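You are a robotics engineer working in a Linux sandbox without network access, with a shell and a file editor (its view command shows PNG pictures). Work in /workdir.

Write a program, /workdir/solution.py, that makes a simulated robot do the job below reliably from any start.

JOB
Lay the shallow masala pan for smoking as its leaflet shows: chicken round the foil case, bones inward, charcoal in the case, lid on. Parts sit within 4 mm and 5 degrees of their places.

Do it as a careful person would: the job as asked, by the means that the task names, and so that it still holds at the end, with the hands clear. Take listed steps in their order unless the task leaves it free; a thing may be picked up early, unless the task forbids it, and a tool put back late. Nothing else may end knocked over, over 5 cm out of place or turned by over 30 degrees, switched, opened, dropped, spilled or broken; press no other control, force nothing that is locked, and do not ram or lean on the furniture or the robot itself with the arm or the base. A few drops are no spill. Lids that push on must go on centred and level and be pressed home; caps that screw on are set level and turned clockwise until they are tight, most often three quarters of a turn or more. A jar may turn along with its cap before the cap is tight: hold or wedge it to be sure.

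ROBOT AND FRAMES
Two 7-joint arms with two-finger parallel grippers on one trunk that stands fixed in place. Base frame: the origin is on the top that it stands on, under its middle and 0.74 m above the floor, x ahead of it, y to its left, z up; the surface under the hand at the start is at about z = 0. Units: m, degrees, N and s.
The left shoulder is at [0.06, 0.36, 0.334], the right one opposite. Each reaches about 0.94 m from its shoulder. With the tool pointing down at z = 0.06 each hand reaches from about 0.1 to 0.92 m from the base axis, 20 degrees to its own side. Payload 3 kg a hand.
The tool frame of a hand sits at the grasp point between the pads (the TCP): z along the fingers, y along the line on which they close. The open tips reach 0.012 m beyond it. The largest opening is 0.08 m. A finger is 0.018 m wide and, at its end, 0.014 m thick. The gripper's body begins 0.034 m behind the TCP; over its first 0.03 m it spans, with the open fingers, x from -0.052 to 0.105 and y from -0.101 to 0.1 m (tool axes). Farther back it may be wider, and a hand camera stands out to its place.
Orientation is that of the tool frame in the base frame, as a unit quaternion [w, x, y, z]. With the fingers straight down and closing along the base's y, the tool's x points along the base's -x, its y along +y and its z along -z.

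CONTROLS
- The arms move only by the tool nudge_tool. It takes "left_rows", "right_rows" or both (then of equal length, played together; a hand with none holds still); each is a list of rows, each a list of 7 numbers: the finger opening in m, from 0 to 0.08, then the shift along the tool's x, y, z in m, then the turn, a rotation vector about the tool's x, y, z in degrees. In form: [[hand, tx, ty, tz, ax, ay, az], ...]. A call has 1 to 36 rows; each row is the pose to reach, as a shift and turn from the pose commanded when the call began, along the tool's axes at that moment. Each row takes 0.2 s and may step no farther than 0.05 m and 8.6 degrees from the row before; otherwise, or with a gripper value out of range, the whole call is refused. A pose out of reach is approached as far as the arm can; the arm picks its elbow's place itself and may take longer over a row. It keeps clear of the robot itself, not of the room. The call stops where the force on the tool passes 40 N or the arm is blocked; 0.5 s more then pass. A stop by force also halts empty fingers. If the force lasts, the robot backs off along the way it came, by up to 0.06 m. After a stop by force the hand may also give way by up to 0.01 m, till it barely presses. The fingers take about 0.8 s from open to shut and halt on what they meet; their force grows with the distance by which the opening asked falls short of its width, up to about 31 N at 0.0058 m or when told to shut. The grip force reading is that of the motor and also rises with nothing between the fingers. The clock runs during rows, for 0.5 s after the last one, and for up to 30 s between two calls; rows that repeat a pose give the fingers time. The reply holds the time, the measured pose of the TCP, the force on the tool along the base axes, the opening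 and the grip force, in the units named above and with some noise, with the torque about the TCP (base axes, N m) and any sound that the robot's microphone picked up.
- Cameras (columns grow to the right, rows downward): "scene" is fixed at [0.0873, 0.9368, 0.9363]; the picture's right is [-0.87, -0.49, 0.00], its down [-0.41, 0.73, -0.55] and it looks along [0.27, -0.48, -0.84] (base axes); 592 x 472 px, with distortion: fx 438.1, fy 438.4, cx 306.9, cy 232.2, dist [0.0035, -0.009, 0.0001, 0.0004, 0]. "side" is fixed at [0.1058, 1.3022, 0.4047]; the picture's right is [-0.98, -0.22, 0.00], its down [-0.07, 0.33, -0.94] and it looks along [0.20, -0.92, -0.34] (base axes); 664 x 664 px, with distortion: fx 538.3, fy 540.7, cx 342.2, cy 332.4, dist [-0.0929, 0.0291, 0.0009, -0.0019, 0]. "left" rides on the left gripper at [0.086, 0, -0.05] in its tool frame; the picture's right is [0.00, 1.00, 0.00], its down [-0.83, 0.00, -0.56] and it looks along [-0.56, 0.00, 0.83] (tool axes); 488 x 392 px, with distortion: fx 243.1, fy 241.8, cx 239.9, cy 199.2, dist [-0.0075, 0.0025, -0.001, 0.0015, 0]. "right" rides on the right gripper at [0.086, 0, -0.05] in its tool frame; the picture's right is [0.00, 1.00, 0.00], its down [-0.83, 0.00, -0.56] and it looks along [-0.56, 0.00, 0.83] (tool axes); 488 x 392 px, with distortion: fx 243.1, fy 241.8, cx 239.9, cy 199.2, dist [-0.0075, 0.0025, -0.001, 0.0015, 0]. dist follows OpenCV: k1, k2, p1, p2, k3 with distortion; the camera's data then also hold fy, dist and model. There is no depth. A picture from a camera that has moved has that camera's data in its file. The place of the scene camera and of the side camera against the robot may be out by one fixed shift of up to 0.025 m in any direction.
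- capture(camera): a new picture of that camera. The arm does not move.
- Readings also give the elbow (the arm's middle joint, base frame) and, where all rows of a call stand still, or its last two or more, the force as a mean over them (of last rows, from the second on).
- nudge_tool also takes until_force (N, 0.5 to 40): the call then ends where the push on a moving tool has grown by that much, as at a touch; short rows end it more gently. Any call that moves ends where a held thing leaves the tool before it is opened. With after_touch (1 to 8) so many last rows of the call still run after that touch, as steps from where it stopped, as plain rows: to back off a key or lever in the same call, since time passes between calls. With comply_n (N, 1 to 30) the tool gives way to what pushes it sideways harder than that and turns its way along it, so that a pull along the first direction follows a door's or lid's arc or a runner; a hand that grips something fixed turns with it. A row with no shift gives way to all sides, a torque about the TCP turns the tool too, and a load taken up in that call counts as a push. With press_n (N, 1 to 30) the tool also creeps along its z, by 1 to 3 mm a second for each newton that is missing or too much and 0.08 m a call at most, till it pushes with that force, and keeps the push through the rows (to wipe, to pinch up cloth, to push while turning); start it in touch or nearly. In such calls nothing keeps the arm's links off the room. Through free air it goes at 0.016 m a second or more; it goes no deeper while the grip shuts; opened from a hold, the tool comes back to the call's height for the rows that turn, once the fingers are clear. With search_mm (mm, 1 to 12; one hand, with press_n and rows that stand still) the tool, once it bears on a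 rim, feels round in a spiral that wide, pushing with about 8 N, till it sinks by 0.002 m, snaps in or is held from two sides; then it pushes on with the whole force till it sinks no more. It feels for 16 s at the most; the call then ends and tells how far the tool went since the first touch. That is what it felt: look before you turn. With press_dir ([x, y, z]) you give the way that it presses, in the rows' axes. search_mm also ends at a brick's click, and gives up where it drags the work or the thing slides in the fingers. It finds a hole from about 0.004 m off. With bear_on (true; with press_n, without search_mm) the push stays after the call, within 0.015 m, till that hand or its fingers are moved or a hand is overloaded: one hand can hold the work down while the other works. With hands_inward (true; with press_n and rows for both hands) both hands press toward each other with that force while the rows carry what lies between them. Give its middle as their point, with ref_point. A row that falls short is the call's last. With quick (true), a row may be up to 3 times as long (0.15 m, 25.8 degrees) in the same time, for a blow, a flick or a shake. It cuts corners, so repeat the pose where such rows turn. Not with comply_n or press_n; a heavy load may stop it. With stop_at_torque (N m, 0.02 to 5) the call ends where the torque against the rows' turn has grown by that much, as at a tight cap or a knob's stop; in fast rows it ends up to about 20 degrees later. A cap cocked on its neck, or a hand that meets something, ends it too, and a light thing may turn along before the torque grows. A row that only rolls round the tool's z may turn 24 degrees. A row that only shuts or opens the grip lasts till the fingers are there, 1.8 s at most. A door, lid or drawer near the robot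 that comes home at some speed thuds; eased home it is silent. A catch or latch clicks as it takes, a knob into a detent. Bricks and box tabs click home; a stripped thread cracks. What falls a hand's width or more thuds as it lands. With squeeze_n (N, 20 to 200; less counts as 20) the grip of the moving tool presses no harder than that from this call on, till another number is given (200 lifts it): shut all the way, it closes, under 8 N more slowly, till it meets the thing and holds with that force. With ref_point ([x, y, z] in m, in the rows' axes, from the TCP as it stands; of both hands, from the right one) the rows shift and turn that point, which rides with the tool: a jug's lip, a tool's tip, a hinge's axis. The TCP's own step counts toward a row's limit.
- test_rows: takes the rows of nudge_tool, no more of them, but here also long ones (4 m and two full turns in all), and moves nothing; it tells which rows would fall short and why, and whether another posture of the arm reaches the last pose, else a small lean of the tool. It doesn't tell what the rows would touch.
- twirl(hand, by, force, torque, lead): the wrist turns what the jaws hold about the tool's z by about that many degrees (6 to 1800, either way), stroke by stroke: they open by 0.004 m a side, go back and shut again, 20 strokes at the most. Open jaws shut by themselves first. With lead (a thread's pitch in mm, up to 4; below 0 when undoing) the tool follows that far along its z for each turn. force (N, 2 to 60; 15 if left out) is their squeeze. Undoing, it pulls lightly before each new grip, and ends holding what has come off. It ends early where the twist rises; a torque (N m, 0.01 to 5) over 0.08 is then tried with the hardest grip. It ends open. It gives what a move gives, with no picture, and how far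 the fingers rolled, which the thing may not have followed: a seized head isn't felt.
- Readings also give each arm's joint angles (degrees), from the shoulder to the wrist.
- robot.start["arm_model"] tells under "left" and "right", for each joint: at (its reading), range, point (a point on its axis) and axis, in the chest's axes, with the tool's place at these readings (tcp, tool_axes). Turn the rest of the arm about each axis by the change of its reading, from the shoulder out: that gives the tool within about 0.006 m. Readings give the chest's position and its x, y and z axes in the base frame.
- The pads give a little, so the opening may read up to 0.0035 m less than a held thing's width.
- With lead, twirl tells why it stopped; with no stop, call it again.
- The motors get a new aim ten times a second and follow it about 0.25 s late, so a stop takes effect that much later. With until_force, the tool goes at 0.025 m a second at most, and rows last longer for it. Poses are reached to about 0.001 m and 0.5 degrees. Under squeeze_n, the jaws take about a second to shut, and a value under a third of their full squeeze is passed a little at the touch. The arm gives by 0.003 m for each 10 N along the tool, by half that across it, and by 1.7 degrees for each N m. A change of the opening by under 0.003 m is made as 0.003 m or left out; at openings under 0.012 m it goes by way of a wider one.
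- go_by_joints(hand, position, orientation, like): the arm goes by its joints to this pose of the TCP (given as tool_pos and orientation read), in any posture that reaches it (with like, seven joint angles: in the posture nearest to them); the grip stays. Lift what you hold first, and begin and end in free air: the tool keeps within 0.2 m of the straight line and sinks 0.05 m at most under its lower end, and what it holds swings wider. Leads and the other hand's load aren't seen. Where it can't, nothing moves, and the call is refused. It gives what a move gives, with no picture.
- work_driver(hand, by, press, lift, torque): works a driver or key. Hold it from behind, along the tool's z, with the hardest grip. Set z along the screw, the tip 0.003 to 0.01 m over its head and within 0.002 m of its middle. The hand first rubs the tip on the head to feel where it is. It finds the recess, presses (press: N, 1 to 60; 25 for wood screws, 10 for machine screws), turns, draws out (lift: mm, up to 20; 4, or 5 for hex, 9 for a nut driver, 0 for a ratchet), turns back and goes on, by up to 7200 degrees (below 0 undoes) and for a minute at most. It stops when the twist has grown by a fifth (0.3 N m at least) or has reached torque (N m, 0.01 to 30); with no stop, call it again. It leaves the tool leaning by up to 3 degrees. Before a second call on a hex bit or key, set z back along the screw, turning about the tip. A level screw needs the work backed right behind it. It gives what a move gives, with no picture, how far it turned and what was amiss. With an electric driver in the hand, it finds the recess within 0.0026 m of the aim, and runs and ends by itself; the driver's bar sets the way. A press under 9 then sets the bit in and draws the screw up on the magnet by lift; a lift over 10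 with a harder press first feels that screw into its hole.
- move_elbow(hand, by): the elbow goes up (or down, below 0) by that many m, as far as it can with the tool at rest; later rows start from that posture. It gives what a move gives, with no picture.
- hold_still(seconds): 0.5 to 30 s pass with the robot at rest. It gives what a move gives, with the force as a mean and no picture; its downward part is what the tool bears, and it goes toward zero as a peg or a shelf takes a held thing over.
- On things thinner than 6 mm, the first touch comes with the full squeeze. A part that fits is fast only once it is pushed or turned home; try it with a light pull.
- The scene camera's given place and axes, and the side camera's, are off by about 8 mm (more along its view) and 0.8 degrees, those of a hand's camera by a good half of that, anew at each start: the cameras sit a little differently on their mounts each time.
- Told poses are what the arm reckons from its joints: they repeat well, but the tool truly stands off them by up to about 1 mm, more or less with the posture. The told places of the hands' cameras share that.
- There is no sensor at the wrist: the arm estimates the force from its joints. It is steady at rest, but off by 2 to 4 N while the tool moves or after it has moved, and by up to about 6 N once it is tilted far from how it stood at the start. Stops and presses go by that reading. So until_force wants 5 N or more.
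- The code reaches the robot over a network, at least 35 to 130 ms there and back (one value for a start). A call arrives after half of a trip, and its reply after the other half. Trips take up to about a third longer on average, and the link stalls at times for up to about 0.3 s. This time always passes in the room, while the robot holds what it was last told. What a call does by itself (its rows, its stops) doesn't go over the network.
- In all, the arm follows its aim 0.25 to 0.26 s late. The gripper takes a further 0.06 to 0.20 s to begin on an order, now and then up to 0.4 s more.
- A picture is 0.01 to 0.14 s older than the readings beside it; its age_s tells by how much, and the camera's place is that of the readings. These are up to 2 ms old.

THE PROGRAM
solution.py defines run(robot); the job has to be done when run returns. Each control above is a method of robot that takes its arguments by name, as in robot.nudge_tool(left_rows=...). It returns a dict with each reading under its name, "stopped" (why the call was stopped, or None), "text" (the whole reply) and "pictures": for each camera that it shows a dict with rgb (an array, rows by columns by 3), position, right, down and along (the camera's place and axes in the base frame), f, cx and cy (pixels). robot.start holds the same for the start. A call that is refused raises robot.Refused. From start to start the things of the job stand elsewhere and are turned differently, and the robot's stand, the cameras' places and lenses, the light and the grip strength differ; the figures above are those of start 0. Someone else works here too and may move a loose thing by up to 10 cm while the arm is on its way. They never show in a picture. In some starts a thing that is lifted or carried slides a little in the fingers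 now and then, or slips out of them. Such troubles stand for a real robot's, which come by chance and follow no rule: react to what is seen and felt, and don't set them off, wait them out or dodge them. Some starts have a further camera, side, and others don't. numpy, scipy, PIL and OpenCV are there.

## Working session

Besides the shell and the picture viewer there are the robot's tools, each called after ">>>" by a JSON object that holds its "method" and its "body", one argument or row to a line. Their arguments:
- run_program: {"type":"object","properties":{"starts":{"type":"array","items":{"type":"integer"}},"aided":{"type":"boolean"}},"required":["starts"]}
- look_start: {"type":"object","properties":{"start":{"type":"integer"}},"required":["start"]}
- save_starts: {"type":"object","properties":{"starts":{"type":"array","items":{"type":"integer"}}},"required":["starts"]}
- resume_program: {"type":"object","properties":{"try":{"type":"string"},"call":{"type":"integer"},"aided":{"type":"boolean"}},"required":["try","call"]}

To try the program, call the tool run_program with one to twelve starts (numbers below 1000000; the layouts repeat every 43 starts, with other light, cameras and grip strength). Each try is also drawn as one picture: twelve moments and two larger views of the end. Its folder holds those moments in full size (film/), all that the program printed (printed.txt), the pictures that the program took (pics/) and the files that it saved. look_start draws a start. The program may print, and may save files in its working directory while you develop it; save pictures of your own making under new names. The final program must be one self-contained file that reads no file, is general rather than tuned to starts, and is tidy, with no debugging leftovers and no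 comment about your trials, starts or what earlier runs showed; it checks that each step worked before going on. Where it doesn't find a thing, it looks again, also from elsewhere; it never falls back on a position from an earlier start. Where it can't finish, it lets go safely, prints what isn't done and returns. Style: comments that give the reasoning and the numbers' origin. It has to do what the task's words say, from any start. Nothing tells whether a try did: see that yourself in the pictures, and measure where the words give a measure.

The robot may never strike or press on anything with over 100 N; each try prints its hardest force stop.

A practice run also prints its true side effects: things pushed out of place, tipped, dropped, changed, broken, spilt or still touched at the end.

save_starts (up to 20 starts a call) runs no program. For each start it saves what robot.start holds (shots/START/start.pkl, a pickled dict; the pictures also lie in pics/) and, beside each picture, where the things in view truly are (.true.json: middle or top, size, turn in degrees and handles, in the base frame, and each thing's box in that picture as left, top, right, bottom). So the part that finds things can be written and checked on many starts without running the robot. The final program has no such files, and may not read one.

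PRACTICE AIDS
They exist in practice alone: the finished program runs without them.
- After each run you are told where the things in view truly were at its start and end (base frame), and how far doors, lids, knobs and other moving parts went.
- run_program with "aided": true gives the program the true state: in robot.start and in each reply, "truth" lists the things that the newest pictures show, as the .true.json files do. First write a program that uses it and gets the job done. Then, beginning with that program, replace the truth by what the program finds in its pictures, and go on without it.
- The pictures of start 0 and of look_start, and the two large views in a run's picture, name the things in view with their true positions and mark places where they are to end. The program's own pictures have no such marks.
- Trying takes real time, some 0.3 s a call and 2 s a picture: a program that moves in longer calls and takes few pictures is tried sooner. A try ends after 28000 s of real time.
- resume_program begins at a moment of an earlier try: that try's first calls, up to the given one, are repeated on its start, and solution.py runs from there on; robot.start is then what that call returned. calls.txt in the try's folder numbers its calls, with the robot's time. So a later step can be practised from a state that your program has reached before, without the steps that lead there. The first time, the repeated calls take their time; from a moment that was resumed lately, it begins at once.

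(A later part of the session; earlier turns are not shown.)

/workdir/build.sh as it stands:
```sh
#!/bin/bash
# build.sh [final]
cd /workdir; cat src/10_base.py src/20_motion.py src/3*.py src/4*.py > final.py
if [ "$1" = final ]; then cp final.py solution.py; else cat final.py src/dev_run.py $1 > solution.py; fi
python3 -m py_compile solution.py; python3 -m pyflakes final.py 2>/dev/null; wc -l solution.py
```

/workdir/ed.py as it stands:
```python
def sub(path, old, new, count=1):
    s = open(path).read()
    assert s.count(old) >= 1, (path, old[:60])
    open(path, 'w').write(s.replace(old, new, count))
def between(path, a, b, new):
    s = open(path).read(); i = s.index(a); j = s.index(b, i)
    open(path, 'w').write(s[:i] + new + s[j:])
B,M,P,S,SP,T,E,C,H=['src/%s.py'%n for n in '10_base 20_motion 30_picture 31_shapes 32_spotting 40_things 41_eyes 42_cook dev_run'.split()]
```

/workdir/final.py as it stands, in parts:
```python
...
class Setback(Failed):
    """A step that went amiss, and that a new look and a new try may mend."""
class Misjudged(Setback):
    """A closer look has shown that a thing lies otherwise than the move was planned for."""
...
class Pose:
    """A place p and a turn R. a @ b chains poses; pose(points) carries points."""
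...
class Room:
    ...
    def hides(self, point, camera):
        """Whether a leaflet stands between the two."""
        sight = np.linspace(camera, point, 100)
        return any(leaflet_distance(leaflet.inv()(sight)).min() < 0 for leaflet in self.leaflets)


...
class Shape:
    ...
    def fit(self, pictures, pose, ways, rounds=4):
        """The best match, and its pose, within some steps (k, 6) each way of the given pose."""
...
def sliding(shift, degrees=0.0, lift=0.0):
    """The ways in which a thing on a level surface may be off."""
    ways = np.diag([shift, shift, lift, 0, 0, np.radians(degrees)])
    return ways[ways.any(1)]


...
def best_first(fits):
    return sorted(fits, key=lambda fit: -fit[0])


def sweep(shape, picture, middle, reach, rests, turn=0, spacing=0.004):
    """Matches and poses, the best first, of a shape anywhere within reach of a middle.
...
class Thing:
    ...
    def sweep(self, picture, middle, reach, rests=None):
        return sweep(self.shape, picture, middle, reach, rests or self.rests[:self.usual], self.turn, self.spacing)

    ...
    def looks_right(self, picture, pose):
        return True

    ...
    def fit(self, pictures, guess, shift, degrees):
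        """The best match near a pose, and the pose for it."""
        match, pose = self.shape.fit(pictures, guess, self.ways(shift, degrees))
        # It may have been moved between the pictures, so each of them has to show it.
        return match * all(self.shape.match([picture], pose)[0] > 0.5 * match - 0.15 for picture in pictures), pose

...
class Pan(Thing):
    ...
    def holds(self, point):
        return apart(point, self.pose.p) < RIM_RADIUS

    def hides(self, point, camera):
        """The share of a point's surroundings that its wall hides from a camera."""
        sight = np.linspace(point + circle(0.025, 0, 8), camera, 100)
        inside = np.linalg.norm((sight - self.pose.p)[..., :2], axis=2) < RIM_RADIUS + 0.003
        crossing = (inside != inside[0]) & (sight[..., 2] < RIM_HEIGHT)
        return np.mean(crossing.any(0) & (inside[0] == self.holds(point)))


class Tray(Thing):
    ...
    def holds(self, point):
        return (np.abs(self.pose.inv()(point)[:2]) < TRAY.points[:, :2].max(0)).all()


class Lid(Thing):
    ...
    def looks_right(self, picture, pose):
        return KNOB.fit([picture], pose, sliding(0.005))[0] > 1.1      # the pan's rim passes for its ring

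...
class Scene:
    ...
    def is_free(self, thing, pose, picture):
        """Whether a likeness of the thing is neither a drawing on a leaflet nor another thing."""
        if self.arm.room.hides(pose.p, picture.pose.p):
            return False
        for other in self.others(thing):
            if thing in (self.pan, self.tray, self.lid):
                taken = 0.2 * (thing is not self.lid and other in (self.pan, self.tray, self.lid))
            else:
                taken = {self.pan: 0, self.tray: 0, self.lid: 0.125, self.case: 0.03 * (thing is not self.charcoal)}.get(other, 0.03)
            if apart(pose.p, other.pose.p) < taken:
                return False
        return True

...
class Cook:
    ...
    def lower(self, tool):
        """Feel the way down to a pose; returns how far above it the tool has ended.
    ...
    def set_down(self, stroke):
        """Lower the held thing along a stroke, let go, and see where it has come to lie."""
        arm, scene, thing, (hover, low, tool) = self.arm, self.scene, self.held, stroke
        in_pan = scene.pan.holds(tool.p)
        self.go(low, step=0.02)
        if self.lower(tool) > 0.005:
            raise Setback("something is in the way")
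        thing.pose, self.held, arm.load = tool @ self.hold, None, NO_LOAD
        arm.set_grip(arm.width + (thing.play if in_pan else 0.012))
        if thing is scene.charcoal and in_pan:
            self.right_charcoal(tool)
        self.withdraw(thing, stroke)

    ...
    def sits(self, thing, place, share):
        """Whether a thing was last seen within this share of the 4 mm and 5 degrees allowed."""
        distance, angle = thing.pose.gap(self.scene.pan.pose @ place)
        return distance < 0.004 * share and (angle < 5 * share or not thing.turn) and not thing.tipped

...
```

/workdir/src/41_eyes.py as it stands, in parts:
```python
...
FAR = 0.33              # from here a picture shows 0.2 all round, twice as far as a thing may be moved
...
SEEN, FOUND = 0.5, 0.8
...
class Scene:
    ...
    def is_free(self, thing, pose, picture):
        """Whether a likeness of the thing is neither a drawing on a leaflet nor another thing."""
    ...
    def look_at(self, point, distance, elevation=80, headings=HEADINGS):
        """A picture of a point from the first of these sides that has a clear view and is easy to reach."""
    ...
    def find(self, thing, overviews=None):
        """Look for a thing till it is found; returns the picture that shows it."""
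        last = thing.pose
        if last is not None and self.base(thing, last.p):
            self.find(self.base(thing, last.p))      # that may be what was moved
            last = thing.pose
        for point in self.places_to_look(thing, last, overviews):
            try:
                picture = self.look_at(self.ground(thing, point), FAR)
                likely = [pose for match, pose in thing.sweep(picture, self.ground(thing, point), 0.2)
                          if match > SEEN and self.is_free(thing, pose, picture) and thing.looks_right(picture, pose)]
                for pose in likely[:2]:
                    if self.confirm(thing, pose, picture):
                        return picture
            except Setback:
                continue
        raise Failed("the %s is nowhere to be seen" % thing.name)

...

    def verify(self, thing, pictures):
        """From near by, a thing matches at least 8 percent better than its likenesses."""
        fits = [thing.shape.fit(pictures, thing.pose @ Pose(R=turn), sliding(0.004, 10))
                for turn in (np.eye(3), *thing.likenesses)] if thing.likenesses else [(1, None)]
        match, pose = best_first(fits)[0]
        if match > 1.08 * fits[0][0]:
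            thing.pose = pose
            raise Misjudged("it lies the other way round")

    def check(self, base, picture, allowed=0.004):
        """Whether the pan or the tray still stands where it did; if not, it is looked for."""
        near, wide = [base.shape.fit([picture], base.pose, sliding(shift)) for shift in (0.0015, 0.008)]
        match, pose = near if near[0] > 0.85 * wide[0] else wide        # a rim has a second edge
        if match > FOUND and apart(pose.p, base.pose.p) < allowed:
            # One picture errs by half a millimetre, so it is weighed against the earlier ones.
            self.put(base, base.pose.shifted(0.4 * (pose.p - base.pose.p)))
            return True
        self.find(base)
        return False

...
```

```bash
cd /workdir && cat > fe.py <<'E'
"""fe.py RUN: errors at the end, from the truth beside the last pictures"""
import pickle,glob,sys,numpy as np
def rz(a): a=np.radians(a); return np.array([[np.cos(a),-np.sin(a)],[np.sin(a),np.cos(a)]])
def judge(T):
    pan=[t for t in T if 'masala' in t['name']][0]; y0=(pan['yaw']+90)%180-90; o=[]
    for t in T:
        n=t['name']; p=rz(-y0)@(np.array(t['centre'][:2])-pan['centre'][:2])*1000; yaw=t['yaw']-y0
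        if 'drumstick' in n or 'thigh' in n:
            r,A=(75.7,(10,50,130,170,250,290)) if 'drum' in n else (84.3,(90,210,330))
            a=min(A,key=lambda a:np.linalg.norm(p-rz(a)@[r,0])); o.append((n.split()[1][:4],np.linalg.norm(p-rz(a)@[r,0]),abs((yaw-a+180)%360-180),t.get('tilt',0)))
        elif 'charcoal' in n: o.append(('coal',np.linalg.norm(p),abs((yaw+180)%360-180),t.get('tilt',0)))
        elif 'foil' in n or 'pan lid' in n: o.append((n.split()[-1],np.linalg.norm(p),0,t.get('tilt',0)))
    w=max(o,key=lambda x:x[1]); v=max(o,key=lambda x:x[2]); u=max(o,key=lambda x:x[3])
    return '%d things; worst %s %.1f mm, %s %.0f deg, %s tilt %.0f'%(len(o),w[0],w[1],v[0],v[2],u[0],u[3])
if __name__=='__main__':
  for d in sorted(glob.glob('runs/%s*'%sys.argv[1])):
    L=pickle.load(open(d+'/log.pkl','rb')); T=max((L[-1][1].get('truth',[]),L[-2][1].get('truth',[])),key=lambda T:sum(any(k in t['name'] for k in('marinated','charcoal','foil','pan')) for t in T))
    print(d[5:],judge(T))
E
python3 fe.py 053; python3 fe.py 052
```

```text
053_start1041 12 things; worst thig 2.3 mm, drum 1 deg, drum tilt 0
053_start1044 12 things; worst thig 1.5 mm, drum 3 deg, drum tilt 0
053_start1046 12 things; worst drum 2.4 mm, thig 2 deg, drum tilt 0
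053_start1047 12 things; worst coal 1.4 mm, drum 3 deg, drum tilt 0
053_start1048 12 things; worst thig 1.8 mm, thig 1 deg, drum tilt 0
053_start1049 12 things; worst drum 2.0 mm, drum 2 deg, drum tilt 0
053_start1050 12 things; worst case 2.0 mm, drum 3 deg, drum tilt 0
053_start1051 12 things; worst drum 2.0 mm, drum 3 deg, drum tilt 0
053_start1052 12 things; worst thig 2.6 mm, drum 2 deg, drum tilt 0
053_start1053 12 things; worst drum 2.7 mm, drum 2 deg, drum tilt 0
053_start1054 12 things; worst coal 2.2 mm, thig 1 deg, drum tilt 0
053_start1064 12 things; worst thig 1.4 mm, drum 3 deg, drum tilt 0
052_start1038 12 things; worst coal 2.8 mm, drum 2 deg, drum tilt 0
052_start1039 12 things; worst case 2.0 mm, drum 1 deg, drum tilt 0
052_start1040 12 things; worst drum 2.7 mm, thig 1 deg, drum tilt 0
052_start1041 12 things; worst lid 311.5 mm, coal 151 deg, coal tilt 92
052_start1042 12 things; worst thig 1.7 mm, thig 2 deg, drum tilt 0
052_start1043 12 things; worst case 2.2 mm, drum 1 deg, drum tilt 0
052_start1044 12 things; worst case 346.1 mm, thig 173 deg, coal tilt 92
052_start1045 12 things; worst thig 2.3 mm, drum 2 deg, drum tilt 0
052_start1061 12 things; worst thig 1.5 mm, thig 2 deg, drum tilt 0
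052_start1064 12 things; worst coal 383.2 mm, thig 138 deg, coal tilt 92
```

```bash
cd /workdir && cp -r src src_old5 && cat > p6.py <<'E'
from ed import *
between(E,'    def verify(self, thing, pictures):','    def check(self, base','''    def verify(self, thing, pictures):
        """Right side up and from near by, a thing matches at least 8 percent better than its likenesses."""
        if thing.upright and thing.likenesses:
            fits = [thing.shape.fit(pictures, thing.pose @ Pose(R=turn), sliding(0.004, 10))
                    for turn in (np.eye(3), *thing.likenesses)]
            match, pose = best_first(fits)[0]
            if match > 1.08 * fits[0][0]:
                thing.pose = pose
                raise Misjudged("it lies the other way round")

''')
sub(C,'''        if self.lower(tool) > 0.005:
            raise Setback("something is in the way")
        thing.pose, self.held''','''        early = self.lower(tool) > 0.005        # it has slid down in the fingers, or rests on something
        thing.pose, self.held''')
sub(C,'if thing is scene.charcoal and in_pan:','if thing is scene.charcoal and in_pan and not early:')
sub(C,'''        """Whether a thing was last seen within this share of the 4 mm and 5 degrees allowed."""''',
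'''        """Whether a thing was last seen within this share of the 4 mm allowed, and within 4 of the 5 degrees."""''')
sub(C,'(angle < 5 * share or not thing.turn)','(angle < 4 or not thing.turn)')
sub(E,'''                picture = self.look_at(self.ground(thing, point), FAR)
                likely = [pose for match, pose in thing.sweep(picture, self.ground(thing, point), 0.2)
                          if match > SEEN and self.is_free(thing, pose, picture) and thing.looks_right(picture, pose)]
''','''                # Chicken hardly shows on masala: in the pan it takes a nearer look, and a fainter match counts.
                ground = self.ground(thing, point)
                faint = thing in self.chicken and self.pan.holds(ground)
                picture = self.look_at(ground, 0.25 if faint else FAR)
                likely = [pose for match, pose in thing.sweep(picture, ground, 0.2)
                          if match > (0.4 if faint and self.pan.holds(pose.p) else SEEN)
                          and self.is_free(thing, pose, picture) and thing.looks_right(picture, pose)]
''')
E
python3 p6.py && ./build.sh && sed -n '/def find/,/def see/p' src/41_eyes.py | head -30
```

```text
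1759 solution.py
    def find(self, thing, overviews=None):
        """Look for a thing till it is found; returns the picture that shows it."""
        last = thing.pose
        if last is not None and self.base(thing, last.p):
            self.find(self.base(thing, last.p))      # that may be what was moved
            last = thing.pose
        for point in self.places_to_look(thing, last, overviews):
            try:
                # Chicken hardly shows on masala: in the pan it takes a nearer look, and a fainter match counts.
                ground = self.ground(thing, point)
                faint = thing in self.chicken and self.pan.holds(ground)
                picture = self.look_at(ground, 0.25 if faint else FAR)
                likely = [pose for match, pose in thing.sweep(picture, ground, 0.2)
                          if match > (0.4 if faint and self.pan.holds(pose.p) else SEEN)
                          and self.is_free(thing, pose, picture) and thing.looks_right(picture, pose)]
                for pose in likely[:2]:
                    if self.confirm(thing, pose, picture):
                        return picture
            except Setback:
                continue
        raise Failed("the %s is nowhere to be seen" % thing.name)

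    def confirm(self, thing, pose, far):
        """Look from nearer and from the side: only the thing itself matches in both pictures."""
        ground = self.ground(thing, pose.p)
        if thing in (self.pan, self.tray, self.lid):
            pictures = [far] if apart(far.pose.p, ground) < 0.09 else [self.look_at(ground, FAR)]
            match, pose = thing.shape.fit(pictures, pose, sliding(0.02, 4 * (thing is self.tray), 0.02 * (thing is self.pan)))
            if thing is self.pan:
                pose = HANDLES.fit(pictures, flat(*pose.p, thing.pose.yaw if thing.pose else 0), sliding(0, 88), 5)[1].at_height(0)
```

```bash
cd /workdir && cat > p7.py <<'E'
from ed import *
sub(E,'''        """Whether a likeness of the thing is neither a drawing on a leaflet nor another thing."""
        if self.arm.room.hides(pose.p, picture.pose.p):
            return False
''','''        """Whether a likeness of the thing is neither a drawing on a leaflet nor (a part of) another thing."""
        small = thing not in (self.pan, self.tray, self.lid)
        if self.arm.room.hides(pose.p, picture.pose.p) or (small and self.pan.hides(pose.p, picture.pose.p) > 0.6):
            return False
''')
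sub(E,'''            if thing in (self.pan, self.tray, self.lid):
                taken = 0.2 * (thing is not self.lid and other in (self.pan, self.tray, self.lid))
            else:
                taken = {self.pan: 0, self.tray: 0, self.lid: 0.125, self.case: 0.03 * (thing is not self.charcoal)}.get(other, 0.03)
''','''            if small:
                taken = {self.pan: 0, self.tray: 0, self.lid: 0.125,
                         self.case: 0.03 * (thing is not self.charcoal)}.get(other, 0.03)
            else:
                taken = 0.2 * (thing is not self.lid and other in (self.pan, self.tray, self.lid))
''')
sub(E,'for pose in likely[:2]:','for pose in likely[:3]:')
E
python3 p7.py && ./build.sh
```

```text
1761 solution.py
```

>>> {"method": "run_program", "body": {
  "starts": [1055,1056,1057,1058,1059,1060,1062,1063,1065,1066,1067,1068],
  "aided": true
}}

```text
start 1055: the program ran to its end; ended at 771 s after 635 calls; force stops 0; side effects: none; picture: runs/054_start1055/film.png
truly, at the start (base frame, m): shallow masala pan middle [0.345, 0.45, 0.038], turned 0.0 degrees; marinated drumstick middle [0.208, 0.781, 0.019], turned -5.0 degrees; marinated drumstick middle [0.207, 0.713, 0.019], turned -5.0 degrees; marinated thigh chunk middle [0.205, 0.645, 0.02], turned -5.0 degrees; marinated drumstick middle [0.306, 0.78, 0.019], turned -1.0 degrees; marinated drumstick middle [0.305, 0.712, 0.019], turned -1.0 degrees; marinated thigh chunk middle [0.303, 0.644, 0.02], turned -1.0 degrees; marinated drumstick middle [0.404, 0.778, 0.019], turned 3.0 degrees; marinated drumstick middle [0.403, 0.71, 0.019], turned 3.0 degrees; marinated thigh chunk middle [0.401, 0.642, 0.02], turned 3.0 degrees; pleated foil case middle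 [0.589, 0.132, 0.015], turned 79.0 degrees; charcoal chunk middle [0.586, 0.289, 0.012], turned 119.0 degrees; domed pan lid middle [0.308, 0.161, 0.029], turned 177.0 degrees; green tikka cube middle [0.446, -0.055, 0.026], turned -83.0 degrees; steel chicken tray middle [0.303, 0.71, 0.006], turned -91.0 degrees; green tikka cube middle [0.446, -0.125, 0.026], turned -97.0 degrees
truly, at the end (base frame, m): shallow masala pan middle [0.345, 0.45, 0.038], turned 0.0 degrees; marinated drumstick middle [0.42, 0.463, 0.023], turned 9.0 degrees; marinated drumstick middle [0.396, 0.508, 0.023], turned 52.0 degrees; marinated thigh chunk middle [0.346, 0.534, 0.024], turned 90.0 degrees; marinated drumstick middle [0.297, 0.508, 0.023], turned 129.0 degrees; marinated drumstick middle [0.269, 0.463, 0.023], turned 174.0 degrees; marinated thigh chunk middle [0.418, 0.408, 0.024], turned -30.0 degrees; marinated drumstick middle [0.319, 0.378, 0.023], turned -109.0 degrees; marinated drumstick middle [0.371, 0.378, 0.023], turned -71.0 degrees; marinated thigh chunk middle [0.272, 0.408, 0.024], turned -149.0 degrees; pleated foil case middle [0.346, 0.45, 0.023], turned 124.0 degrees; charcoal chunk middle [0.346, 0.452, 0.028], turned 1.0 degrees; domed pan lid middle [0.344, 0.45, 0.096], turned -127.0 degrees; steel chicken tray middle [0.303, 0.71, 0.006], turned -91.0 degrees; smoking leaflet middle [0.628, 0.65, 0.133], turned -90.0 degrees; three-armed handle middle [0.337, -0.66, 0.016], turned -90.0 degrees
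truly, parts that move: light switch rocker turns from -7 (shut) to 7 (open) degrees: 7 at the start, 7 to 7 on the way, 7 at the end

start 1056: the program ran to its end; ended at 790 s after 629 calls; force stops 0; side effects: none; picture: runs/054_start1056/film.png
truly, at the start (base frame, m): shallow masala pan middle [0.317, 0.457, 0.038], turned 1.0 degrees; marinated drumstick middle [0.162, 0.815, 0.019], turned -2.0 degrees; marinated drumstick middle [0.164, 0.747, 0.019], turned -2.0 degrees; marinated thigh chunk middle [0.165, 0.679, 0.02], turned -2.0 degrees; marinated drumstick middle [0.26, 0.818, 0.019], turned 2.0 degrees; marinated drumstick middle [0.262, 0.75, 0.019], turned 2.0 degrees; marinated thigh chunk middle [0.263, 0.682, 0.02], turned 2.0 degrees; marinated drumstick middle [0.358, 0.821, 0.019], turned 6.0 degrees; marinated drumstick middle [0.36, 0.753, 0.019], turned 6.0 degrees; marinated thigh chunk middle [0.361, 0.685, 0.02], turned 6.0 degrees; pleated foil case middle [0.586, 0.281, 0.015], turned -19.0 degrees; charcoal chunk middle [0.506, 0.187, 0.012], turned -175.0 degrees; domed pan lid middle [0.301, 0.161, 0.029], turned -177.0 degrees; green tikka cube middle [0.446, -0.055, 0.026], turned -83.0 degrees; orange tikka cube middle [0.379, -0.055, 0.026], turned -97.0 degrees; green tikka cube middle [0.446, -0.125, 0.026], turned -97.0 degrees
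truly, at the end (base frame, m): shallow masala pan middle [0.317, 0.457, 0.038], turned 1.0 degrees; marinated drumstick middle [0.391, 0.472, 0.023], turned 11.0 degrees; marinated drumstick middle [0.365, 0.516, 0.023], turned 51.0 degrees; marinated thigh chunk middle [0.244, 0.413, 0.024], turned -148.0 degrees; marinated drumstick middle [0.267, 0.514, 0.023], turned 132.0 degrees; marinated drumstick middle [0.242, 0.469, 0.023], turned 172.0 degrees; marinated thigh chunk middle [0.316, 0.542, 0.024], turned 90.0 degrees; marinated drumstick middle [0.293, 0.386, 0.023], turned -109.0 degrees; marinated drumstick middle [0.344, 0.387, 0.023], turned -69.0 degrees; marinated thigh chunk middle [0.391, 0.417, 0.024], turned -29.0 degrees; pleated foil case middle [0.318, 0.457, 0.023], turned 27.0 degrees; charcoal chunk middle [0.317, 0.458, 0.028], turned 1.0 degrees; domed pan lid middle [0.316, 0.457, 0.096], turned -118.0 degrees; steel chicken tray middle [0.26, 0.748, 0.006], turned -88.0 degrees; smoking leaflet middle [0.609, 0.622, 0.133], turned -89.0 degrees; three-armed handle middle [0.337, -0.66, 0.016], turned -90.0 degrees

start 1057: the program ran to its end; ended at 696 s after 604 calls; force stops 0; side effects: none; picture: runs/054_start1057/film.png
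truly, at the start (base frame, m): shallow masala pan middle [0.326, 0.449, 0.038], turned 0.0 degrees; marinated drumstick middle [0.246, 0.839, 0.019], turned -5.0 degrees; marinated drumstick middle [0.244, 0.771, 0.019], turned -5.0 degrees; marinated thigh chunk middle [0.242, 0.703, 0.02], turned -5.0 degrees; marinated drumstick middle [0.344, 0.836, 0.019], turned -1.0 degrees; marinated drumstick middle [0.342, 0.768, 0.019], turned -1.0 degrees; marinated thigh chunk middle [0.34, 0.7, 0.02], turned -1.0 degrees; marinated drumstick middle [0.442, 0.834, 0.019], turned 3.0 degrees; marinated drumstick middle [0.44, 0.766, 0.019], turned 3.0 degrees; marinated thigh chunk middle [0.438, 0.698, 0.02], turned 3.0 degrees; pleated foil case middle [0.573, 0.322, 0.015], turned 122.0 degrees; charcoal chunk middle [0.459, 0.124, 0.012], turned -84.0 degrees; domed pan lid middle [0.287, 0.174, 0.029], turned -91.0 degrees; green tikka cube middle [0.446, -0.055, 0.026], turned -83.0 degrees; orange tikka cube middle [0.379, -0.055, 0.026], turned -97.0 degrees; green tikka cube middle [0.446, -0.125, 0.026], turned -97.0 degrees
truly, at the end (base frame, m): shallow masala pan middle [0.326, 0.449, 0.038], turned 0.0 degrees; marinated drumstick middle [0.401, 0.462, 0.023], turned 9.0 degrees; marinated drumstick middle [0.375, 0.508, 0.023], turned 50.0 degrees; marinated thigh chunk middle [0.326, 0.535, 0.024], turned 91.0 degrees; marinated drumstick middle [0.277, 0.508, 0.023], turned 130.0 degrees; marinated drumstick middle [0.25, 0.463, 0.023], turned 169.0 degrees; marinated thigh chunk middle [0.253, 0.407, 0.024], turned -150.0 degrees; marinated drumstick middle [0.3, 0.377, 0.023], turned -109.0 degrees; marinated drumstick middle [0.352, 0.377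, 0.023], turned -70.0 degrees; marinated thigh chunk middle [0.398, 0.408, 0.024], turned -29.0 degrees; pleated foil case middle [0.328, 0.45, 0.023], turned 167.0 degrees; charcoal chunk middle [0.324, 0.45, 0.028], turned 1.0 degrees; domed pan lid middle [0.325, 0.449, 0.096], turned -34.0 degrees; steel chicken tray middle [0.341, 0.767, 0.006], turned -91.0 degrees; smoking leaflet middle [0.622, 0.669, 0.133], turned -93.0 degrees; three-armed handle middle [0.337, -0.66, 0.016], turned -90.0 degrees
truly, parts that move: light switch rocker turns from -7 (shut) to 7 (open) degrees: 7 at the start, 7 to 7 on the way, 7 at the end

start 1058: the program ran to its end; ended at 731 s after 629 calls; force stops 0; side effects: none; picture: runs/054_start1058/film.png
truly, at the start (base frame, m): shallow masala pan middle [0.345, 0.45, 0.038], turned 0.0 degrees; marinated drumstick middle [0.248, 0.812, 0.019], turned -3.0 degrees; marinated drumstick middle [0.25, 0.744, 0.019], turned -3.0 degrees; marinated thigh chunk middle [0.251, 0.676, 0.02], turned -3.0 degrees; marinated drumstick middle [0.346, 0.814, 0.019], turned 1.0 degrees; marinated drumstick middle [0.348, 0.746, 0.019], turned 1.0 degrees; marinated thigh chunk middle [0.349, 0.678, 0.02], turned 1.0 degrees; marinated drumstick middle [0.444, 0.817, 0.019], turned 5.0 degrees; marinated drumstick middle [0.446, 0.749, 0.019], turned 5.0 degrees; marinated thigh chunk middle [0.447, 0.681, 0.02], turned 5.0 degrees; pleated foil case middle [0.609, 0.236, 0.015], turned -74.0 degrees; charcoal chunk middle [0.58, 0.144, 0.012], turned 27.0 degrees; domed pan lid middle [0.247, 0.14, 0.029], turned -178.0 degrees; green tikka cube middle [0.446, -0.055, 0.026], turned -83.0 degrees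; orange tikka cube middle [0.379, -0.055, 0.026], turned -97.0 degrees; green tikka cube middle [0.446, -0.125, 0.026], turned -97.0 degrees
truly, at the end (base frame, m): shallow masala pan middle [0.345, 0.45, 0.038], turned 0.0 degrees; marinated drumstick middle [0.42, 0.462, 0.023], turned 10.0 degrees; marinated drumstick middle [0.318, 0.378, 0.023], turned -110.0 degrees; marinated thigh chunk middle [0.344, 0.535, 0.024], turned 90.0 degrees; marinated drumstick middle [0.296, 0.509, 0.023], turned 130.0 degrees; marinated drumstick middle [0.27, 0.465, 0.023], turned 170.0 degrees; marinated thigh chunk middle [0.271, 0.407, 0.024], turned -150.0 degrees; marinated drumstick middle [0.394, 0.508, 0.023], turned 50.0 degrees; marinated drumstick middle [0.37, 0.378, 0.023], turned -70.0 degrees; marinated thigh chunk middle [0.418, 0.407, 0.024], turned -29.0 degrees; pleated foil case middle [0.345, 0.45, 0.023], turned 15.0 degrees; charcoal chunk middle [0.344, 0.45, 0.028], turned 2.0 degrees; domed pan lid middle [0.345, 0.45, 0.096], turned -111.0 degrees; smoking leaflet middle [0.638, 0.6, 0.133], turned -89.0 degrees; steel chicken tray middle [0.347, 0.745, 0.006], turned -89.0 degrees; three-armed handle middle [0.337, -0.66, 0.016], turned -90.0 degrees
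truly, parts that move: light switch rocker turns from -7 (shut) to 7 (open) degrees: 7 at the start, 7 to 7 on the way, 7 at the end

start 1059: the program ran to its end; ended at 1127 s after 912 calls; force stops 1, the hardest at 40 N; side effects: none; picture: runs/054_start1059/film.png
truly, at the start (base frame, m): shallow masala pan middle [0.314, 0.45, 0.038], turned 4.0 degrees; marinated drumstick middle [0.221, 0.823, 0.019], turned -4.0 degrees; marinated drumstick middle [0.221, 0.755, 0.019], turned -4.0 degrees; marinated thigh chunk middle [0.221, 0.687, 0.02], turned -4.0 degrees; marinated drumstick middle [0.319, 0.824, 0.019], turned 0.0 degrees; marinated drumstick middle [0.319, 0.756, 0.019], turned 0.0 degrees; marinated thigh chunk middle [0.319, 0.688, 0.02], turned 0.0 degrees; marinated drumstick middle [0.417, 0.824, 0.019], turned 4.0 degrees; marinated drumstick middle [0.417, 0.756, 0.019], turned 4.0 degrees; marinated thigh chunk middle [0.417, 0.688, 0.02], turned 4.0 degrees; pleated foil case middle [0.488, 0.245, 0.015], turned 129.0 degrees; charcoal chunk middle [0.645, 0.299, 0.012], turned -148.0 degrees; domed pan lid middle [0.234, 0.156, 0.029], turned -85.0 degrees; green tikka cube middle [0.446, -0.055, 0.026], turned -83.0 degrees; smoking leaflet middle [0.622, 0.67, 0.133], turned -92.0 degrees; green tikka cube middle [0.446, -0.125, 0.026], turned -97.0 degrees
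truly, at the end (base frame, m): shallow masala pan middle [0.314, 0.448, 0.038], turned 3.0 degrees; marinated drumstick middle [0.388, 0.466, 0.023], turned 13.0 degrees; marinated drumstick middle [0.36, 0.508, 0.023], turned 54.0 degrees; marinated thigh chunk middle [0.388, 0.41, 0.024], turned -28.0 degrees; marinated drumstick middle [0.264, 0.505, 0.023], turned 133.0 degrees; marinated drumstick middle [0.239, 0.46, 0.023], turned 172.0 degrees; marinated thigh chunk middle [0.309, 0.533, 0.024], turned 92.0 degrees; marinated drumstick middle [0.291, 0.378, 0.023], turned -107.0 degrees; marinated drumstick middle [0.342, 0.38, 0.023], turned -67.0 degrees; marinated thigh chunk middle [0.243, 0.404, 0.024], turned -148.0 degrees; pleated foil case middle [0.315, 0.447, 0.023], turned 132.0 degrees; charcoal chunk middle [0.314, 0.451, 0.028], turned 2.0 degrees; domed pan lid middle [0.313, 0.447, 0.096], turned -10.0 degrees; steel chicken tray middle [0.318, 0.754, 0.006], turned -90.0 degrees; smoking leaflet middle [0.622, 0.67, 0.133], turned -92.0 degrees; three-armed handle middle [0.337, -0.66, 0.016], turned -90.0 degrees
truly, parts that move: light switch rocker turns from -7 (shut) to 7 (open) degrees: 7 at the start, 7 to 7 on the way, 7 at the end

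start 1060: the program ran to its end; ended at 768 s after 642 calls; force stops 0; side effects: none; picture: runs/054_start1060/film.png
truly, at the start (base frame, m): shallow masala pan middle [0.326, 0.464, 0.038], turned -1.0 degrees; marinated drumstick middle [0.26, 0.791, 0.019], turned -2.0 degrees; marinated drumstick middle [0.262, 0.723, 0.019], turned -2.0 degrees; marinated thigh chunk middle [0.263, 0.655, 0.02], turned -2.0 degrees; marinated drumstick middle [0.358, 0.794, 0.019], turned 2.0 degrees; marinated drumstick middle [0.36, 0.726, 0.019], turned 2.0 degrees; marinated thigh chunk middle [0.361, 0.658, 0.02], turned 2.0 degrees; marinated drumstick middle [0.456, 0.797, 0.019], turned 6.0 degrees; marinated drumstick middle [0.458, 0.729, 0.019], turned 6.0 degrees; marinated thigh chunk middle [0.459, 0.661, 0.02], turned 6.0 degrees; pleated foil case middle [0.655, 0.25, 0.015], turned 56.0 degrees; charcoal chunk middle [0.47, 0.296, 0.012], turned 128.0 degrees; domed pan lid middle [0.249, 0.14, 0.029], turned -6.0 degrees; green tikka cube middle [0.446, -0.055, 0.026], turned -83.0 degrees; green tikka cube middle [0.446, -0.125, 0.026], turned -97.0 degrees; orange tikka cube middle [0.378, -0.055, 0.026], turned -97.0 degrees
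truly, at the end (base frame, m): shallow masala pan middle [0.326, 0.464, 0.038], turned -1.0 degrees; marinated drumstick middle [0.401, 0.474, 0.023], turned 7.0 degrees; marinated drumstick middle [0.298, 0.394, 0.023], turned -112.0 degrees; marinated thigh chunk middle [0.328, 0.548, 0.024], turned 88.0 degrees; marinated drumstick middle [0.279, 0.523, 0.023], turned 129.0 degrees; marinated drumstick middle [0.252, 0.479, 0.023], turned 169.0 degrees; marinated thigh chunk middle [0.398, 0.419, 0.024], turned -31.0 degrees; marinated drumstick middle [0.377, 0.52, 0.023], turned 49.0 degrees; marinated drumstick middle [0.35, 0.392, 0.023], turned -72.0 degrees; marinated thigh chunk middle [0.252, 0.423, 0.024], turned -151.0 degrees; pleated foil case middle [0.327, 0.463, 0.023], turned -171.0 degrees; domed pan lid middle [0.325, 0.463, 0.096], turned 65.0 degrees; steel chicken tray middle [0.359, 0.724, 0.006], turned -88.0 degrees; smoking leaflet middle [0.629, 0.65, 0.133], turned -90.0 degrees; three-armed handle middle [0.337, -0.66, 0.016], turned -90.0 degrees; chilli cup middle [0.245, -0.84, 0.021], turned -90.0 degrees
truly, parts that move: light switch rocker turns from -7 (shut) to 7 (open) degrees: 7 at the start, 7 to 7 on the way, 7 at the end

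start 1062: the program ran to its end; ended at 766 s after 606 calls; force stops 0; side effects: none; picture: runs/054_start1062/film.png
truly, at the start (base frame, m): shallow masala pan middle [0.329, 0.434, 0.038], turned 8.0 degrees; marinated drumstick middle [0.264, 0.822, 0.019], turned -5.0 degrees; marinated drumstick middle [0.262, 0.754, 0.019], turned -5.0 degrees; marinated thigh chunk middle [0.26, 0.686, 0.02], turned -5.0 degrees; marinated drumstick middle [0.362, 0.82, 0.019], turned -1.0 degrees; marinated drumstick middle [0.36, 0.752, 0.019], turned -1.0 degrees; marinated thigh chunk middle [0.358, 0.684, 0.02], turned -1.0 degrees; marinated drumstick middle [0.46, 0.817, 0.019], turned 3.0 degrees; marinated drumstick middle [0.458, 0.749, 0.019], turned 3.0 degrees; marinated thigh chunk middle [0.456, 0.681, 0.02], turned 3.0 degrees; pleated foil case middle [0.625, 0.24, 0.015], turned 1.0 degrees; charcoal chunk middle [0.447, 0.093, 0.012], turned -64.0 degrees; domed pan lid middle [0.268, 0.143, 0.029], turned -89.0 degrees; green tikka cube middle [0.446, -0.055, 0.026], turned -83.0 degrees; orange tikka cube middle [0.378, -0.055, 0.026], turned -97.0 degrees; green tikka cube middle [0.446, -0.125, 0.026], turned -97.0 degrees
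truly, at the end (base frame, m): shallow masala pan middle [0.329, 0.434, 0.038], turned 8.0 degrees; marinated drumstick middle [0.399, 0.456, 0.023], turned 18.0 degrees; marinated drumstick middle [0.369, 0.499, 0.023], turned 57.0 degrees; marinated thigh chunk middle [0.408, 0.402, 0.024], turned -21.0 degrees; marinated drumstick middle [0.273, 0.486, 0.023], turned 137.0 degrees; marinated drumstick middle [0.253, 0.438, 0.023], turned 177.0 degrees; marinated thigh chunk middle [0.318, 0.518, 0.024], turned 97.0 degrees; marinated drumstick middle [0.311, 0.361, 0.023], turned -102.0 degrees; marinated drumstick middle [0.363, 0.367, 0.023], turned -62.0 degrees; marinated thigh chunk middle [0.262, 0.383, 0.024], turned -142.0 degrees; pleated foil case middle [0.329, 0.434, 0.023], turned 144.0 degrees; charcoal chunk middle [0.328, 0.435, 0.028], turned 9.0 degrees; domed pan lid middle [0.328, 0.434, 0.096], turned -28.0 degrees; steel chicken tray middle [0.359, 0.75, 0.006], turned -91.0 degrees; smoking leaflet middle [0.629, 0.65, 0.133], turned -90.0 degrees; three-armed handle middle [0.337, -0.66, 0.016], turned -90.0 degrees
truly, parts that move: light switch rocker turns from -7 (shut) to 7 (open) degrees: 7 at the start, 7 to 7 on the way, 7 at the end

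start 1063: the program ran to its end; ended at 752 s after 615 calls; force stops 0; side effects: none; picture: runs/054_start1063/film.png
truly, at the start (base frame, m): shallow masala pan middle [0.321, 0.503, 0.038], turned -3.0 degrees; marinated drumstick middle [0.162, 0.841, 0.019], turned -4.0 degrees; marinated drumstick middle [0.163, 0.773, 0.019], turned -4.0 degrees; marinated thigh chunk middle [0.163, 0.705, 0.02], turned -4.0 degrees; marinated drumstick middle [0.26, 0.842, 0.019], turned 0.0 degrees; marinated drumstick middle [0.261, 0.774, 0.019], turned 0.0 degrees; marinated thigh chunk middle [0.261, 0.706, 0.02], turned 0.0 degrees; marinated drumstick middle [0.358, 0.843, 0.019], turned 4.0 degrees; marinated drumstick middle [0.359, 0.775, 0.019], turned 4.0 degrees; marinated thigh chunk middle [0.359, 0.706, 0.02], turned 4.0 degrees; pleated foil case middle [0.59, 0.329, 0.015], turned -172.0 degrees; charcoal chunk middle [0.535, 0.192, 0.012], turned 105.0 degrees; domed pan lid middle [0.332, 0.21, 0.029], turned -97.0 degrees; green tikka cube middle [0.446, -0.005, 0.026], turned -83.0 degrees; green tikka cube middle [0.446, -0.075, 0.026], turned -97.0 degrees; orange tikka cube middle [0.379, -0.005, 0.026], turned -97.0 degrees
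truly, at the end (base frame, m): shallow masala pan middle [0.321, 0.503, 0.038], turned -3.0 degrees; marinated drumstick middle [0.396, 0.513, 0.023], turned 7.0 degrees; marinated drumstick middle [0.373, 0.558, 0.023], turned 47.0 degrees; marinated thigh chunk middle [0.325, 0.587, 0.024], turned 87.0 degrees; marinated drumstick middle [0.277, 0.564, 0.023], turned 127.0 degrees; marinated drumstick middle [0.248, 0.52, 0.023], turned 167.0 degrees; marinated thigh chunk middle [0.247, 0.466, 0.024], turned -153.0 degrees; marinated drumstick middle [0.292, 0.435, 0.023], turned -112.0 degrees; marinated drumstick middle [0.343, 0.431, 0.023], turned -73.0 degrees; marinated thigh chunk middle [0.391, 0.457, 0.024], turned -33.0 degrees; pleated foil case middle [0.323, 0.504, 0.023], turned -129.0 degrees; charcoal chunk middle [0.321, 0.504, 0.028], turned -2.0 degrees; domed pan lid middle [0.321, 0.503, 0.096], turned -40.0 degrees; steel chicken tray middle [0.259, 0.772, 0.006], turned -90.0 degrees; smoking leaflet middle [0.634, 0.677, 0.133], turned -89.0 degrees; chilli cup middle [0.245, -0.79, 0.021], turned -90.0 degrees
truly, parts that move: light switch rocker turns from -7 (shut) to 7 (open) degrees: 7 at the start, 7 to 7 on the way, 7 at the end

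start 1065: the program ran to its end; ended at 647 s after 556 calls; force stops 0; side effects: none; picture: runs/054_start1065/film.png
truly, at the start (base frame, m): shallow masala pan middle [0.321, 0.535, 0.038], turned 0.0 degrees; marinated drumstick middle [0.163, 0.874, 0.019], turned -8.0 degrees; marinated drumstick middle [0.158, 0.806, 0.019], turned -8.0 degrees; marinated thigh chunk middle [0.153, 0.738, 0.02], turned -8.0 degrees; marinated drumstick middle [0.26, 0.867, 0.019], turned -4.0 degrees; marinated drumstick middle [0.256, 0.8, 0.019], turned -4.0 degrees; marinated thigh chunk middle [0.251, 0.732, 0.02], turned -4.0 degrees; marinated drumstick middle [0.358, 0.861, 0.019], turned 0.0 degrees; marinated drumstick middle [0.354, 0.793, 0.019], turned 0.0 degrees; marinated thigh chunk middle [0.349, 0.725, 0.02], turned 0.0 degrees; pleated foil case middle [0.57, 0.341, 0.015], turned -56.0 degrees; charcoal chunk middle [0.579, 0.489, 0.012], turned 68.0 degrees; domed pan lid middle [0.312, 0.239, 0.029], turned -84.0 degrees; green tikka cube middle [0.445, 0.045, 0.026], turned -83.0 degrees; green tikka cube middle [0.446, -0.025, 0.026], turned -97.0 degrees; green tikka cube middle [0.446, -0.095, 0.026], turned -90.0 degrees
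truly, at the end (base frame, m): shallow masala pan middle [0.32, 0.535, 0.038], turned 0.0 degrees; marinated drumstick middle [0.395, 0.548, 0.023], turned 10.0 degrees; marinated drumstick middle [0.369, 0.592, 0.023], turned 50.0 degrees; marinated thigh chunk middle [0.32, 0.619, 0.024], turned 90.0 degrees; marinated drumstick middle [0.272, 0.593, 0.023], turned 130.0 degrees; marinated drumstick middle [0.246, 0.549, 0.023], turned 170.0 degrees; marinated thigh chunk middle [0.248, 0.493, 0.024], turned -149.0 degrees; marinated drumstick middle [0.294, 0.463, 0.023], turned -111.0 degrees; marinated drumstick middle [0.346, 0.463, 0.023], turned -70.0 degrees; marinated thigh chunk middle [0.393, 0.493, 0.024], turned -30.0 degrees; pleated foil case middle [0.321, 0.535, 0.023], turned -56.0 degrees; charcoal chunk middle [0.321, 0.536, 0.028], turned 1.0 degrees; domed pan lid middle [0.32, 0.535, 0.096], turned -24.0 degrees; steel chicken tray middle [0.254, 0.798, 0.006], turned -94.0 degrees; smoking leaflet middle [0.636, 0.754, 0.133], turned -89.0 degrees; chilli cup middle [0.245, -0.74, 0.021], turned -90.0 degrees
truly, parts that move: light switch rocker turns from -7 (shut) to 7 (open) degrees: 7 at the start, 7 to 7 on the way, 7 at the end

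start 1066: the program ran to its end; ended at 743 s after 623 calls; force stops 0; side effects: none; picture: runs/054_start1066/film.png
truly, at the start (base frame, m): shallow masala pan middle [0.345, 0.45, 0.038], turned 0.0 degrees; marinated drumstick middle [0.23, 0.804, 0.019], turned -3.0 degrees; marinated drumstick middle [0.232, 0.736, 0.019], turned -3.0 degrees; marinated thigh chunk middle [0.233, 0.668, 0.02], turned -3.0 degrees; marinated drumstick middle [0.328, 0.806, 0.019], turned 1.0 degrees; marinated drumstick middle [0.33, 0.738, 0.019], turned 1.0 degrees; marinated thigh chunk middle [0.331, 0.67, 0.02], turned 1.0 degrees; marinated drumstick middle [0.426, 0.809, 0.019], turned 5.0 degrees; marinated drumstick middle [0.428, 0.741, 0.019], turned 5.0 degrees; marinated thigh chunk middle [0.429, 0.673, 0.02], turned 5.0 degrees; pleated foil case middle [0.607, 0.326, 0.015], turned -146.0 degrees; charcoal chunk middle [0.569, 0.129, 0.012], turned 9.0 degrees; domed pan lid middle [0.242, 0.144, 0.029], turned 0.0 degrees; green tikka cube middle [0.446, -0.055, 0.026], turned -83.0 degrees; orange tikka cube middle [0.378, -0.055, 0.026], turned -97.0 degrees; green tikka cube middle [0.446, -0.125, 0.026], turned -97.0 degrees
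truly, at the end (base frame, m): shallow masala pan middle [0.345, 0.45, 0.038], turned 0.0 degrees; marinated drumstick middle [0.42, 0.462, 0.023], turned 10.0 degrees; marinated drumstick middle [0.394, 0.509, 0.023], turned 49.0 degrees; marinated thigh chunk middle [0.345, 0.535, 0.024], turned 91.0 degrees; marinated drumstick middle [0.295, 0.509, 0.023], turned 131.0 degrees; marinated drumstick middle [0.27, 0.465, 0.023], turned 170.0 degrees; marinated thigh chunk middle [0.271, 0.408, 0.024], turned -151.0 degrees; marinated drumstick middle [0.318, 0.379, 0.023], turned -110.0 degrees; marinated drumstick middle [0.37, 0.379, 0.023], turned -70.0 degrees; marinated thigh chunk middle [0.418, 0.408, 0.024], turned -30.0 degrees; pleated foil case middle [0.345, 0.45, 0.023], turned -56.0 degrees; charcoal chunk middle [0.343, 0.451, 0.028], turned 0.0 degrees; domed pan lid middle [0.345, 0.45, 0.096], turned 68.0 degrees; steel chicken tray middle [0.329, 0.737, 0.006], turned -89.0 degrees; smoking leaflet middle [0.632, 0.673, 0.133], turned -89.0 degrees; three-armed handle middle [0.337, -0.66, 0.016], turned -90.0 degrees
truly, parts that move: light switch rocker turns from -7 (shut) to 7 (open) degrees: 7 at the start, 7 to 7 on the way, 7 at the end

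start 1067: the program ran to its end; ended at 749 s after 583 calls; force stops 0; side effects: none; picture: runs/054_start1067/film.png
truly, at the start (base frame, m): shallow masala pan middle [0.327, 0.452, 0.038], turned 174.0 degrees; marinated drumstick middle [0.219, 0.809, 0.019], turned -6.0 degrees; marinated drumstick middle [0.217, 0.741, 0.019], turned -6.0 degrees; marinated thigh chunk middle [0.214, 0.673, 0.02], turned -6.0 degrees; marinated drumstick middle [0.317, 0.806, 0.019], turned -2.0 degrees; marinated drumstick middle [0.315, 0.738, 0.019], turned -2.0 degrees; marinated thigh chunk middle [0.312, 0.67, 0.02], turned -2.0 degrees; marinated drumstick middle [0.415, 0.802, 0.019], turned 2.0 degrees; marinated drumstick middle [0.413, 0.734, 0.019], turned 2.0 degrees; marinated thigh chunk middle [0.41, 0.666, 0.02], turned 2.0 degrees; pleated foil case middle [0.514, 0.262, 0.015], turned 179.0 degrees; charcoal chunk middle [0.618, 0.298, 0.012], turned -30.0 degrees; domed pan lid middle [0.313, 0.146, 0.029], turned -177.0 degrees; green tikka cube middle [0.446, -0.055, 0.026], turned -83.0 degrees; green tikka cube middle [0.446, -0.125, 0.026], turned -97.0 degrees; orange tikka cube middle [0.379, -0.055, 0.026], turned -97.0 degrees
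truly, at the end (base frame, m): shallow masala pan middle [0.327, 0.452, 0.038], turned 175.0 degrees; marinated drumstick middle [0.403, 0.459, 0.023], turned 5.0 degrees; marinated drumstick middle [0.294, 0.383, 0.023], turned -116.0 degrees; marinated thigh chunk middle [0.335, 0.538, 0.024], turned 85.0 degrees; marinated drumstick middle [0.283, 0.515, 0.023], turned 124.0 degrees; marinated drumstick middle [0.253, 0.474, 0.023], turned 165.0 degrees; marinated thigh chunk middle [0.25, 0.418, 0.024], turned -154.0 degrees; marinated drumstick middle [0.383, 0.505, 0.023], turned 46.0 degrees; marinated drumstick middle [0.345, 0.38, 0.023], turned -75.0 degrees; marinated thigh chunk middle [0.396, 0.404, 0.024], turned -35.0 degrees; pleated foil case middle [0.328, 0.453, 0.023], turned 173.0 degrees; charcoal chunk middle [0.326, 0.454, 0.028], turned -4.0 degrees; domed pan lid middle [0.327, 0.452, 0.096], turned -119.0 degrees; steel chicken tray middle [0.313, 0.736, 0.006], turned -92.0 degrees; smoking leaflet middle [0.626, 0.583, 0.133], turned -88.0 degrees; three-armed handle middle [0.337, -0.66, 0.016], turned -90.0 degrees
truly, parts that move: light switch rocker turns from -7 (shut) to 7 (open) degrees: 7 at the start, 7 to 7 on the way, 7 at the end

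start 1068: the program ran to its end; ended at 1178 s after 991 calls; force stops 0; side effects: none; picture: runs/054_start1068/film.png
truly, at the start (base frame, m): shallow masala pan middle [0.339, 0.455, 0.038], turned -2.0 degrees; marinated drumstick middle [0.13, 0.812, 0.019], turned -4.0 degrees; marinated drumstick middle [0.129, 0.744, 0.019], turned -4.0 degrees; marinated thigh chunk middle [0.128, 0.676, 0.02], turned -4.0 degrees; marinated drumstick middle [0.228, 0.812, 0.019], turned 0.0 degrees; marinated drumstick middle [0.227, 0.744, 0.019], turned 0.0 degrees; marinated thigh chunk middle [0.226, 0.676, 0.02], turned 0.0 degrees; marinated drumstick middle [0.326, 0.811, 0.019], turned 4.0 degrees; marinated drumstick middle [0.325, 0.743, 0.019], turned 4.0 degrees; marinated thigh chunk middle [0.324, 0.675, 0.02], turned 4.0 degrees; pleated foil case middle [0.485, 0.172, 0.015], turned 26.0 degrees; charcoal chunk middle [0.587, 0.343, 0.012], turned -96.0 degrees; domed pan lid middle [0.242, 0.149, 0.029], turned -97.0 degrees; steel chicken tray middle [0.226, 0.742, 0.006], turned -90.0 degrees; green tikka cube middle [0.446, -0.055, 0.026], turned -83.0 degrees; orange tikka cube middle [0.379, -0.055, 0.026], turned -97.0 degrees
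truly, at the end (base frame, m): shallow masala pan middle [0.341, 0.455, 0.038], turned -2.0 degrees; marinated drumstick middle [0.417, 0.467, 0.023], turned 8.0 degrees; marinated drumstick middle [0.39, 0.513, 0.023], turned 46.0 degrees; marinated thigh chunk middle [0.268, 0.414, 0.024], turned -149.0 degrees; marinated drumstick middle [0.293, 0.514, 0.023], turned 128.0 degrees; marinated drumstick middle [0.268, 0.469, 0.023], turned 170.0 degrees; marinated thigh chunk middle [0.341, 0.538, 0.024], turned 89.0 degrees; marinated drumstick middle [0.314, 0.384, 0.023], turned -110.0 degrees; marinated drumstick middle [0.364, 0.382, 0.023], turned -71.0 degrees; marinated thigh chunk middle [0.413, 0.41, 0.024], turned -31.0 degrees; pleated foil case middle [0.341, 0.454, 0.023], turned 25.0 degrees; charcoal chunk middle [0.341, 0.455, 0.028], turned -1.0 degrees; domed pan lid middle [0.341, 0.455, 0.096], turned -41.0 degrees; steel chicken tray middle [0.226, 0.742, 0.006], turned -90.0 degrees; smoking leaflet middle [0.631, 0.655, 0.133], turned -88.0 degrees; three-armed handle middle [0.337, -0.66, 0.016], turned -90.0 degrees
drumstick: the hand was held up
drumstick: the hand was held up
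```

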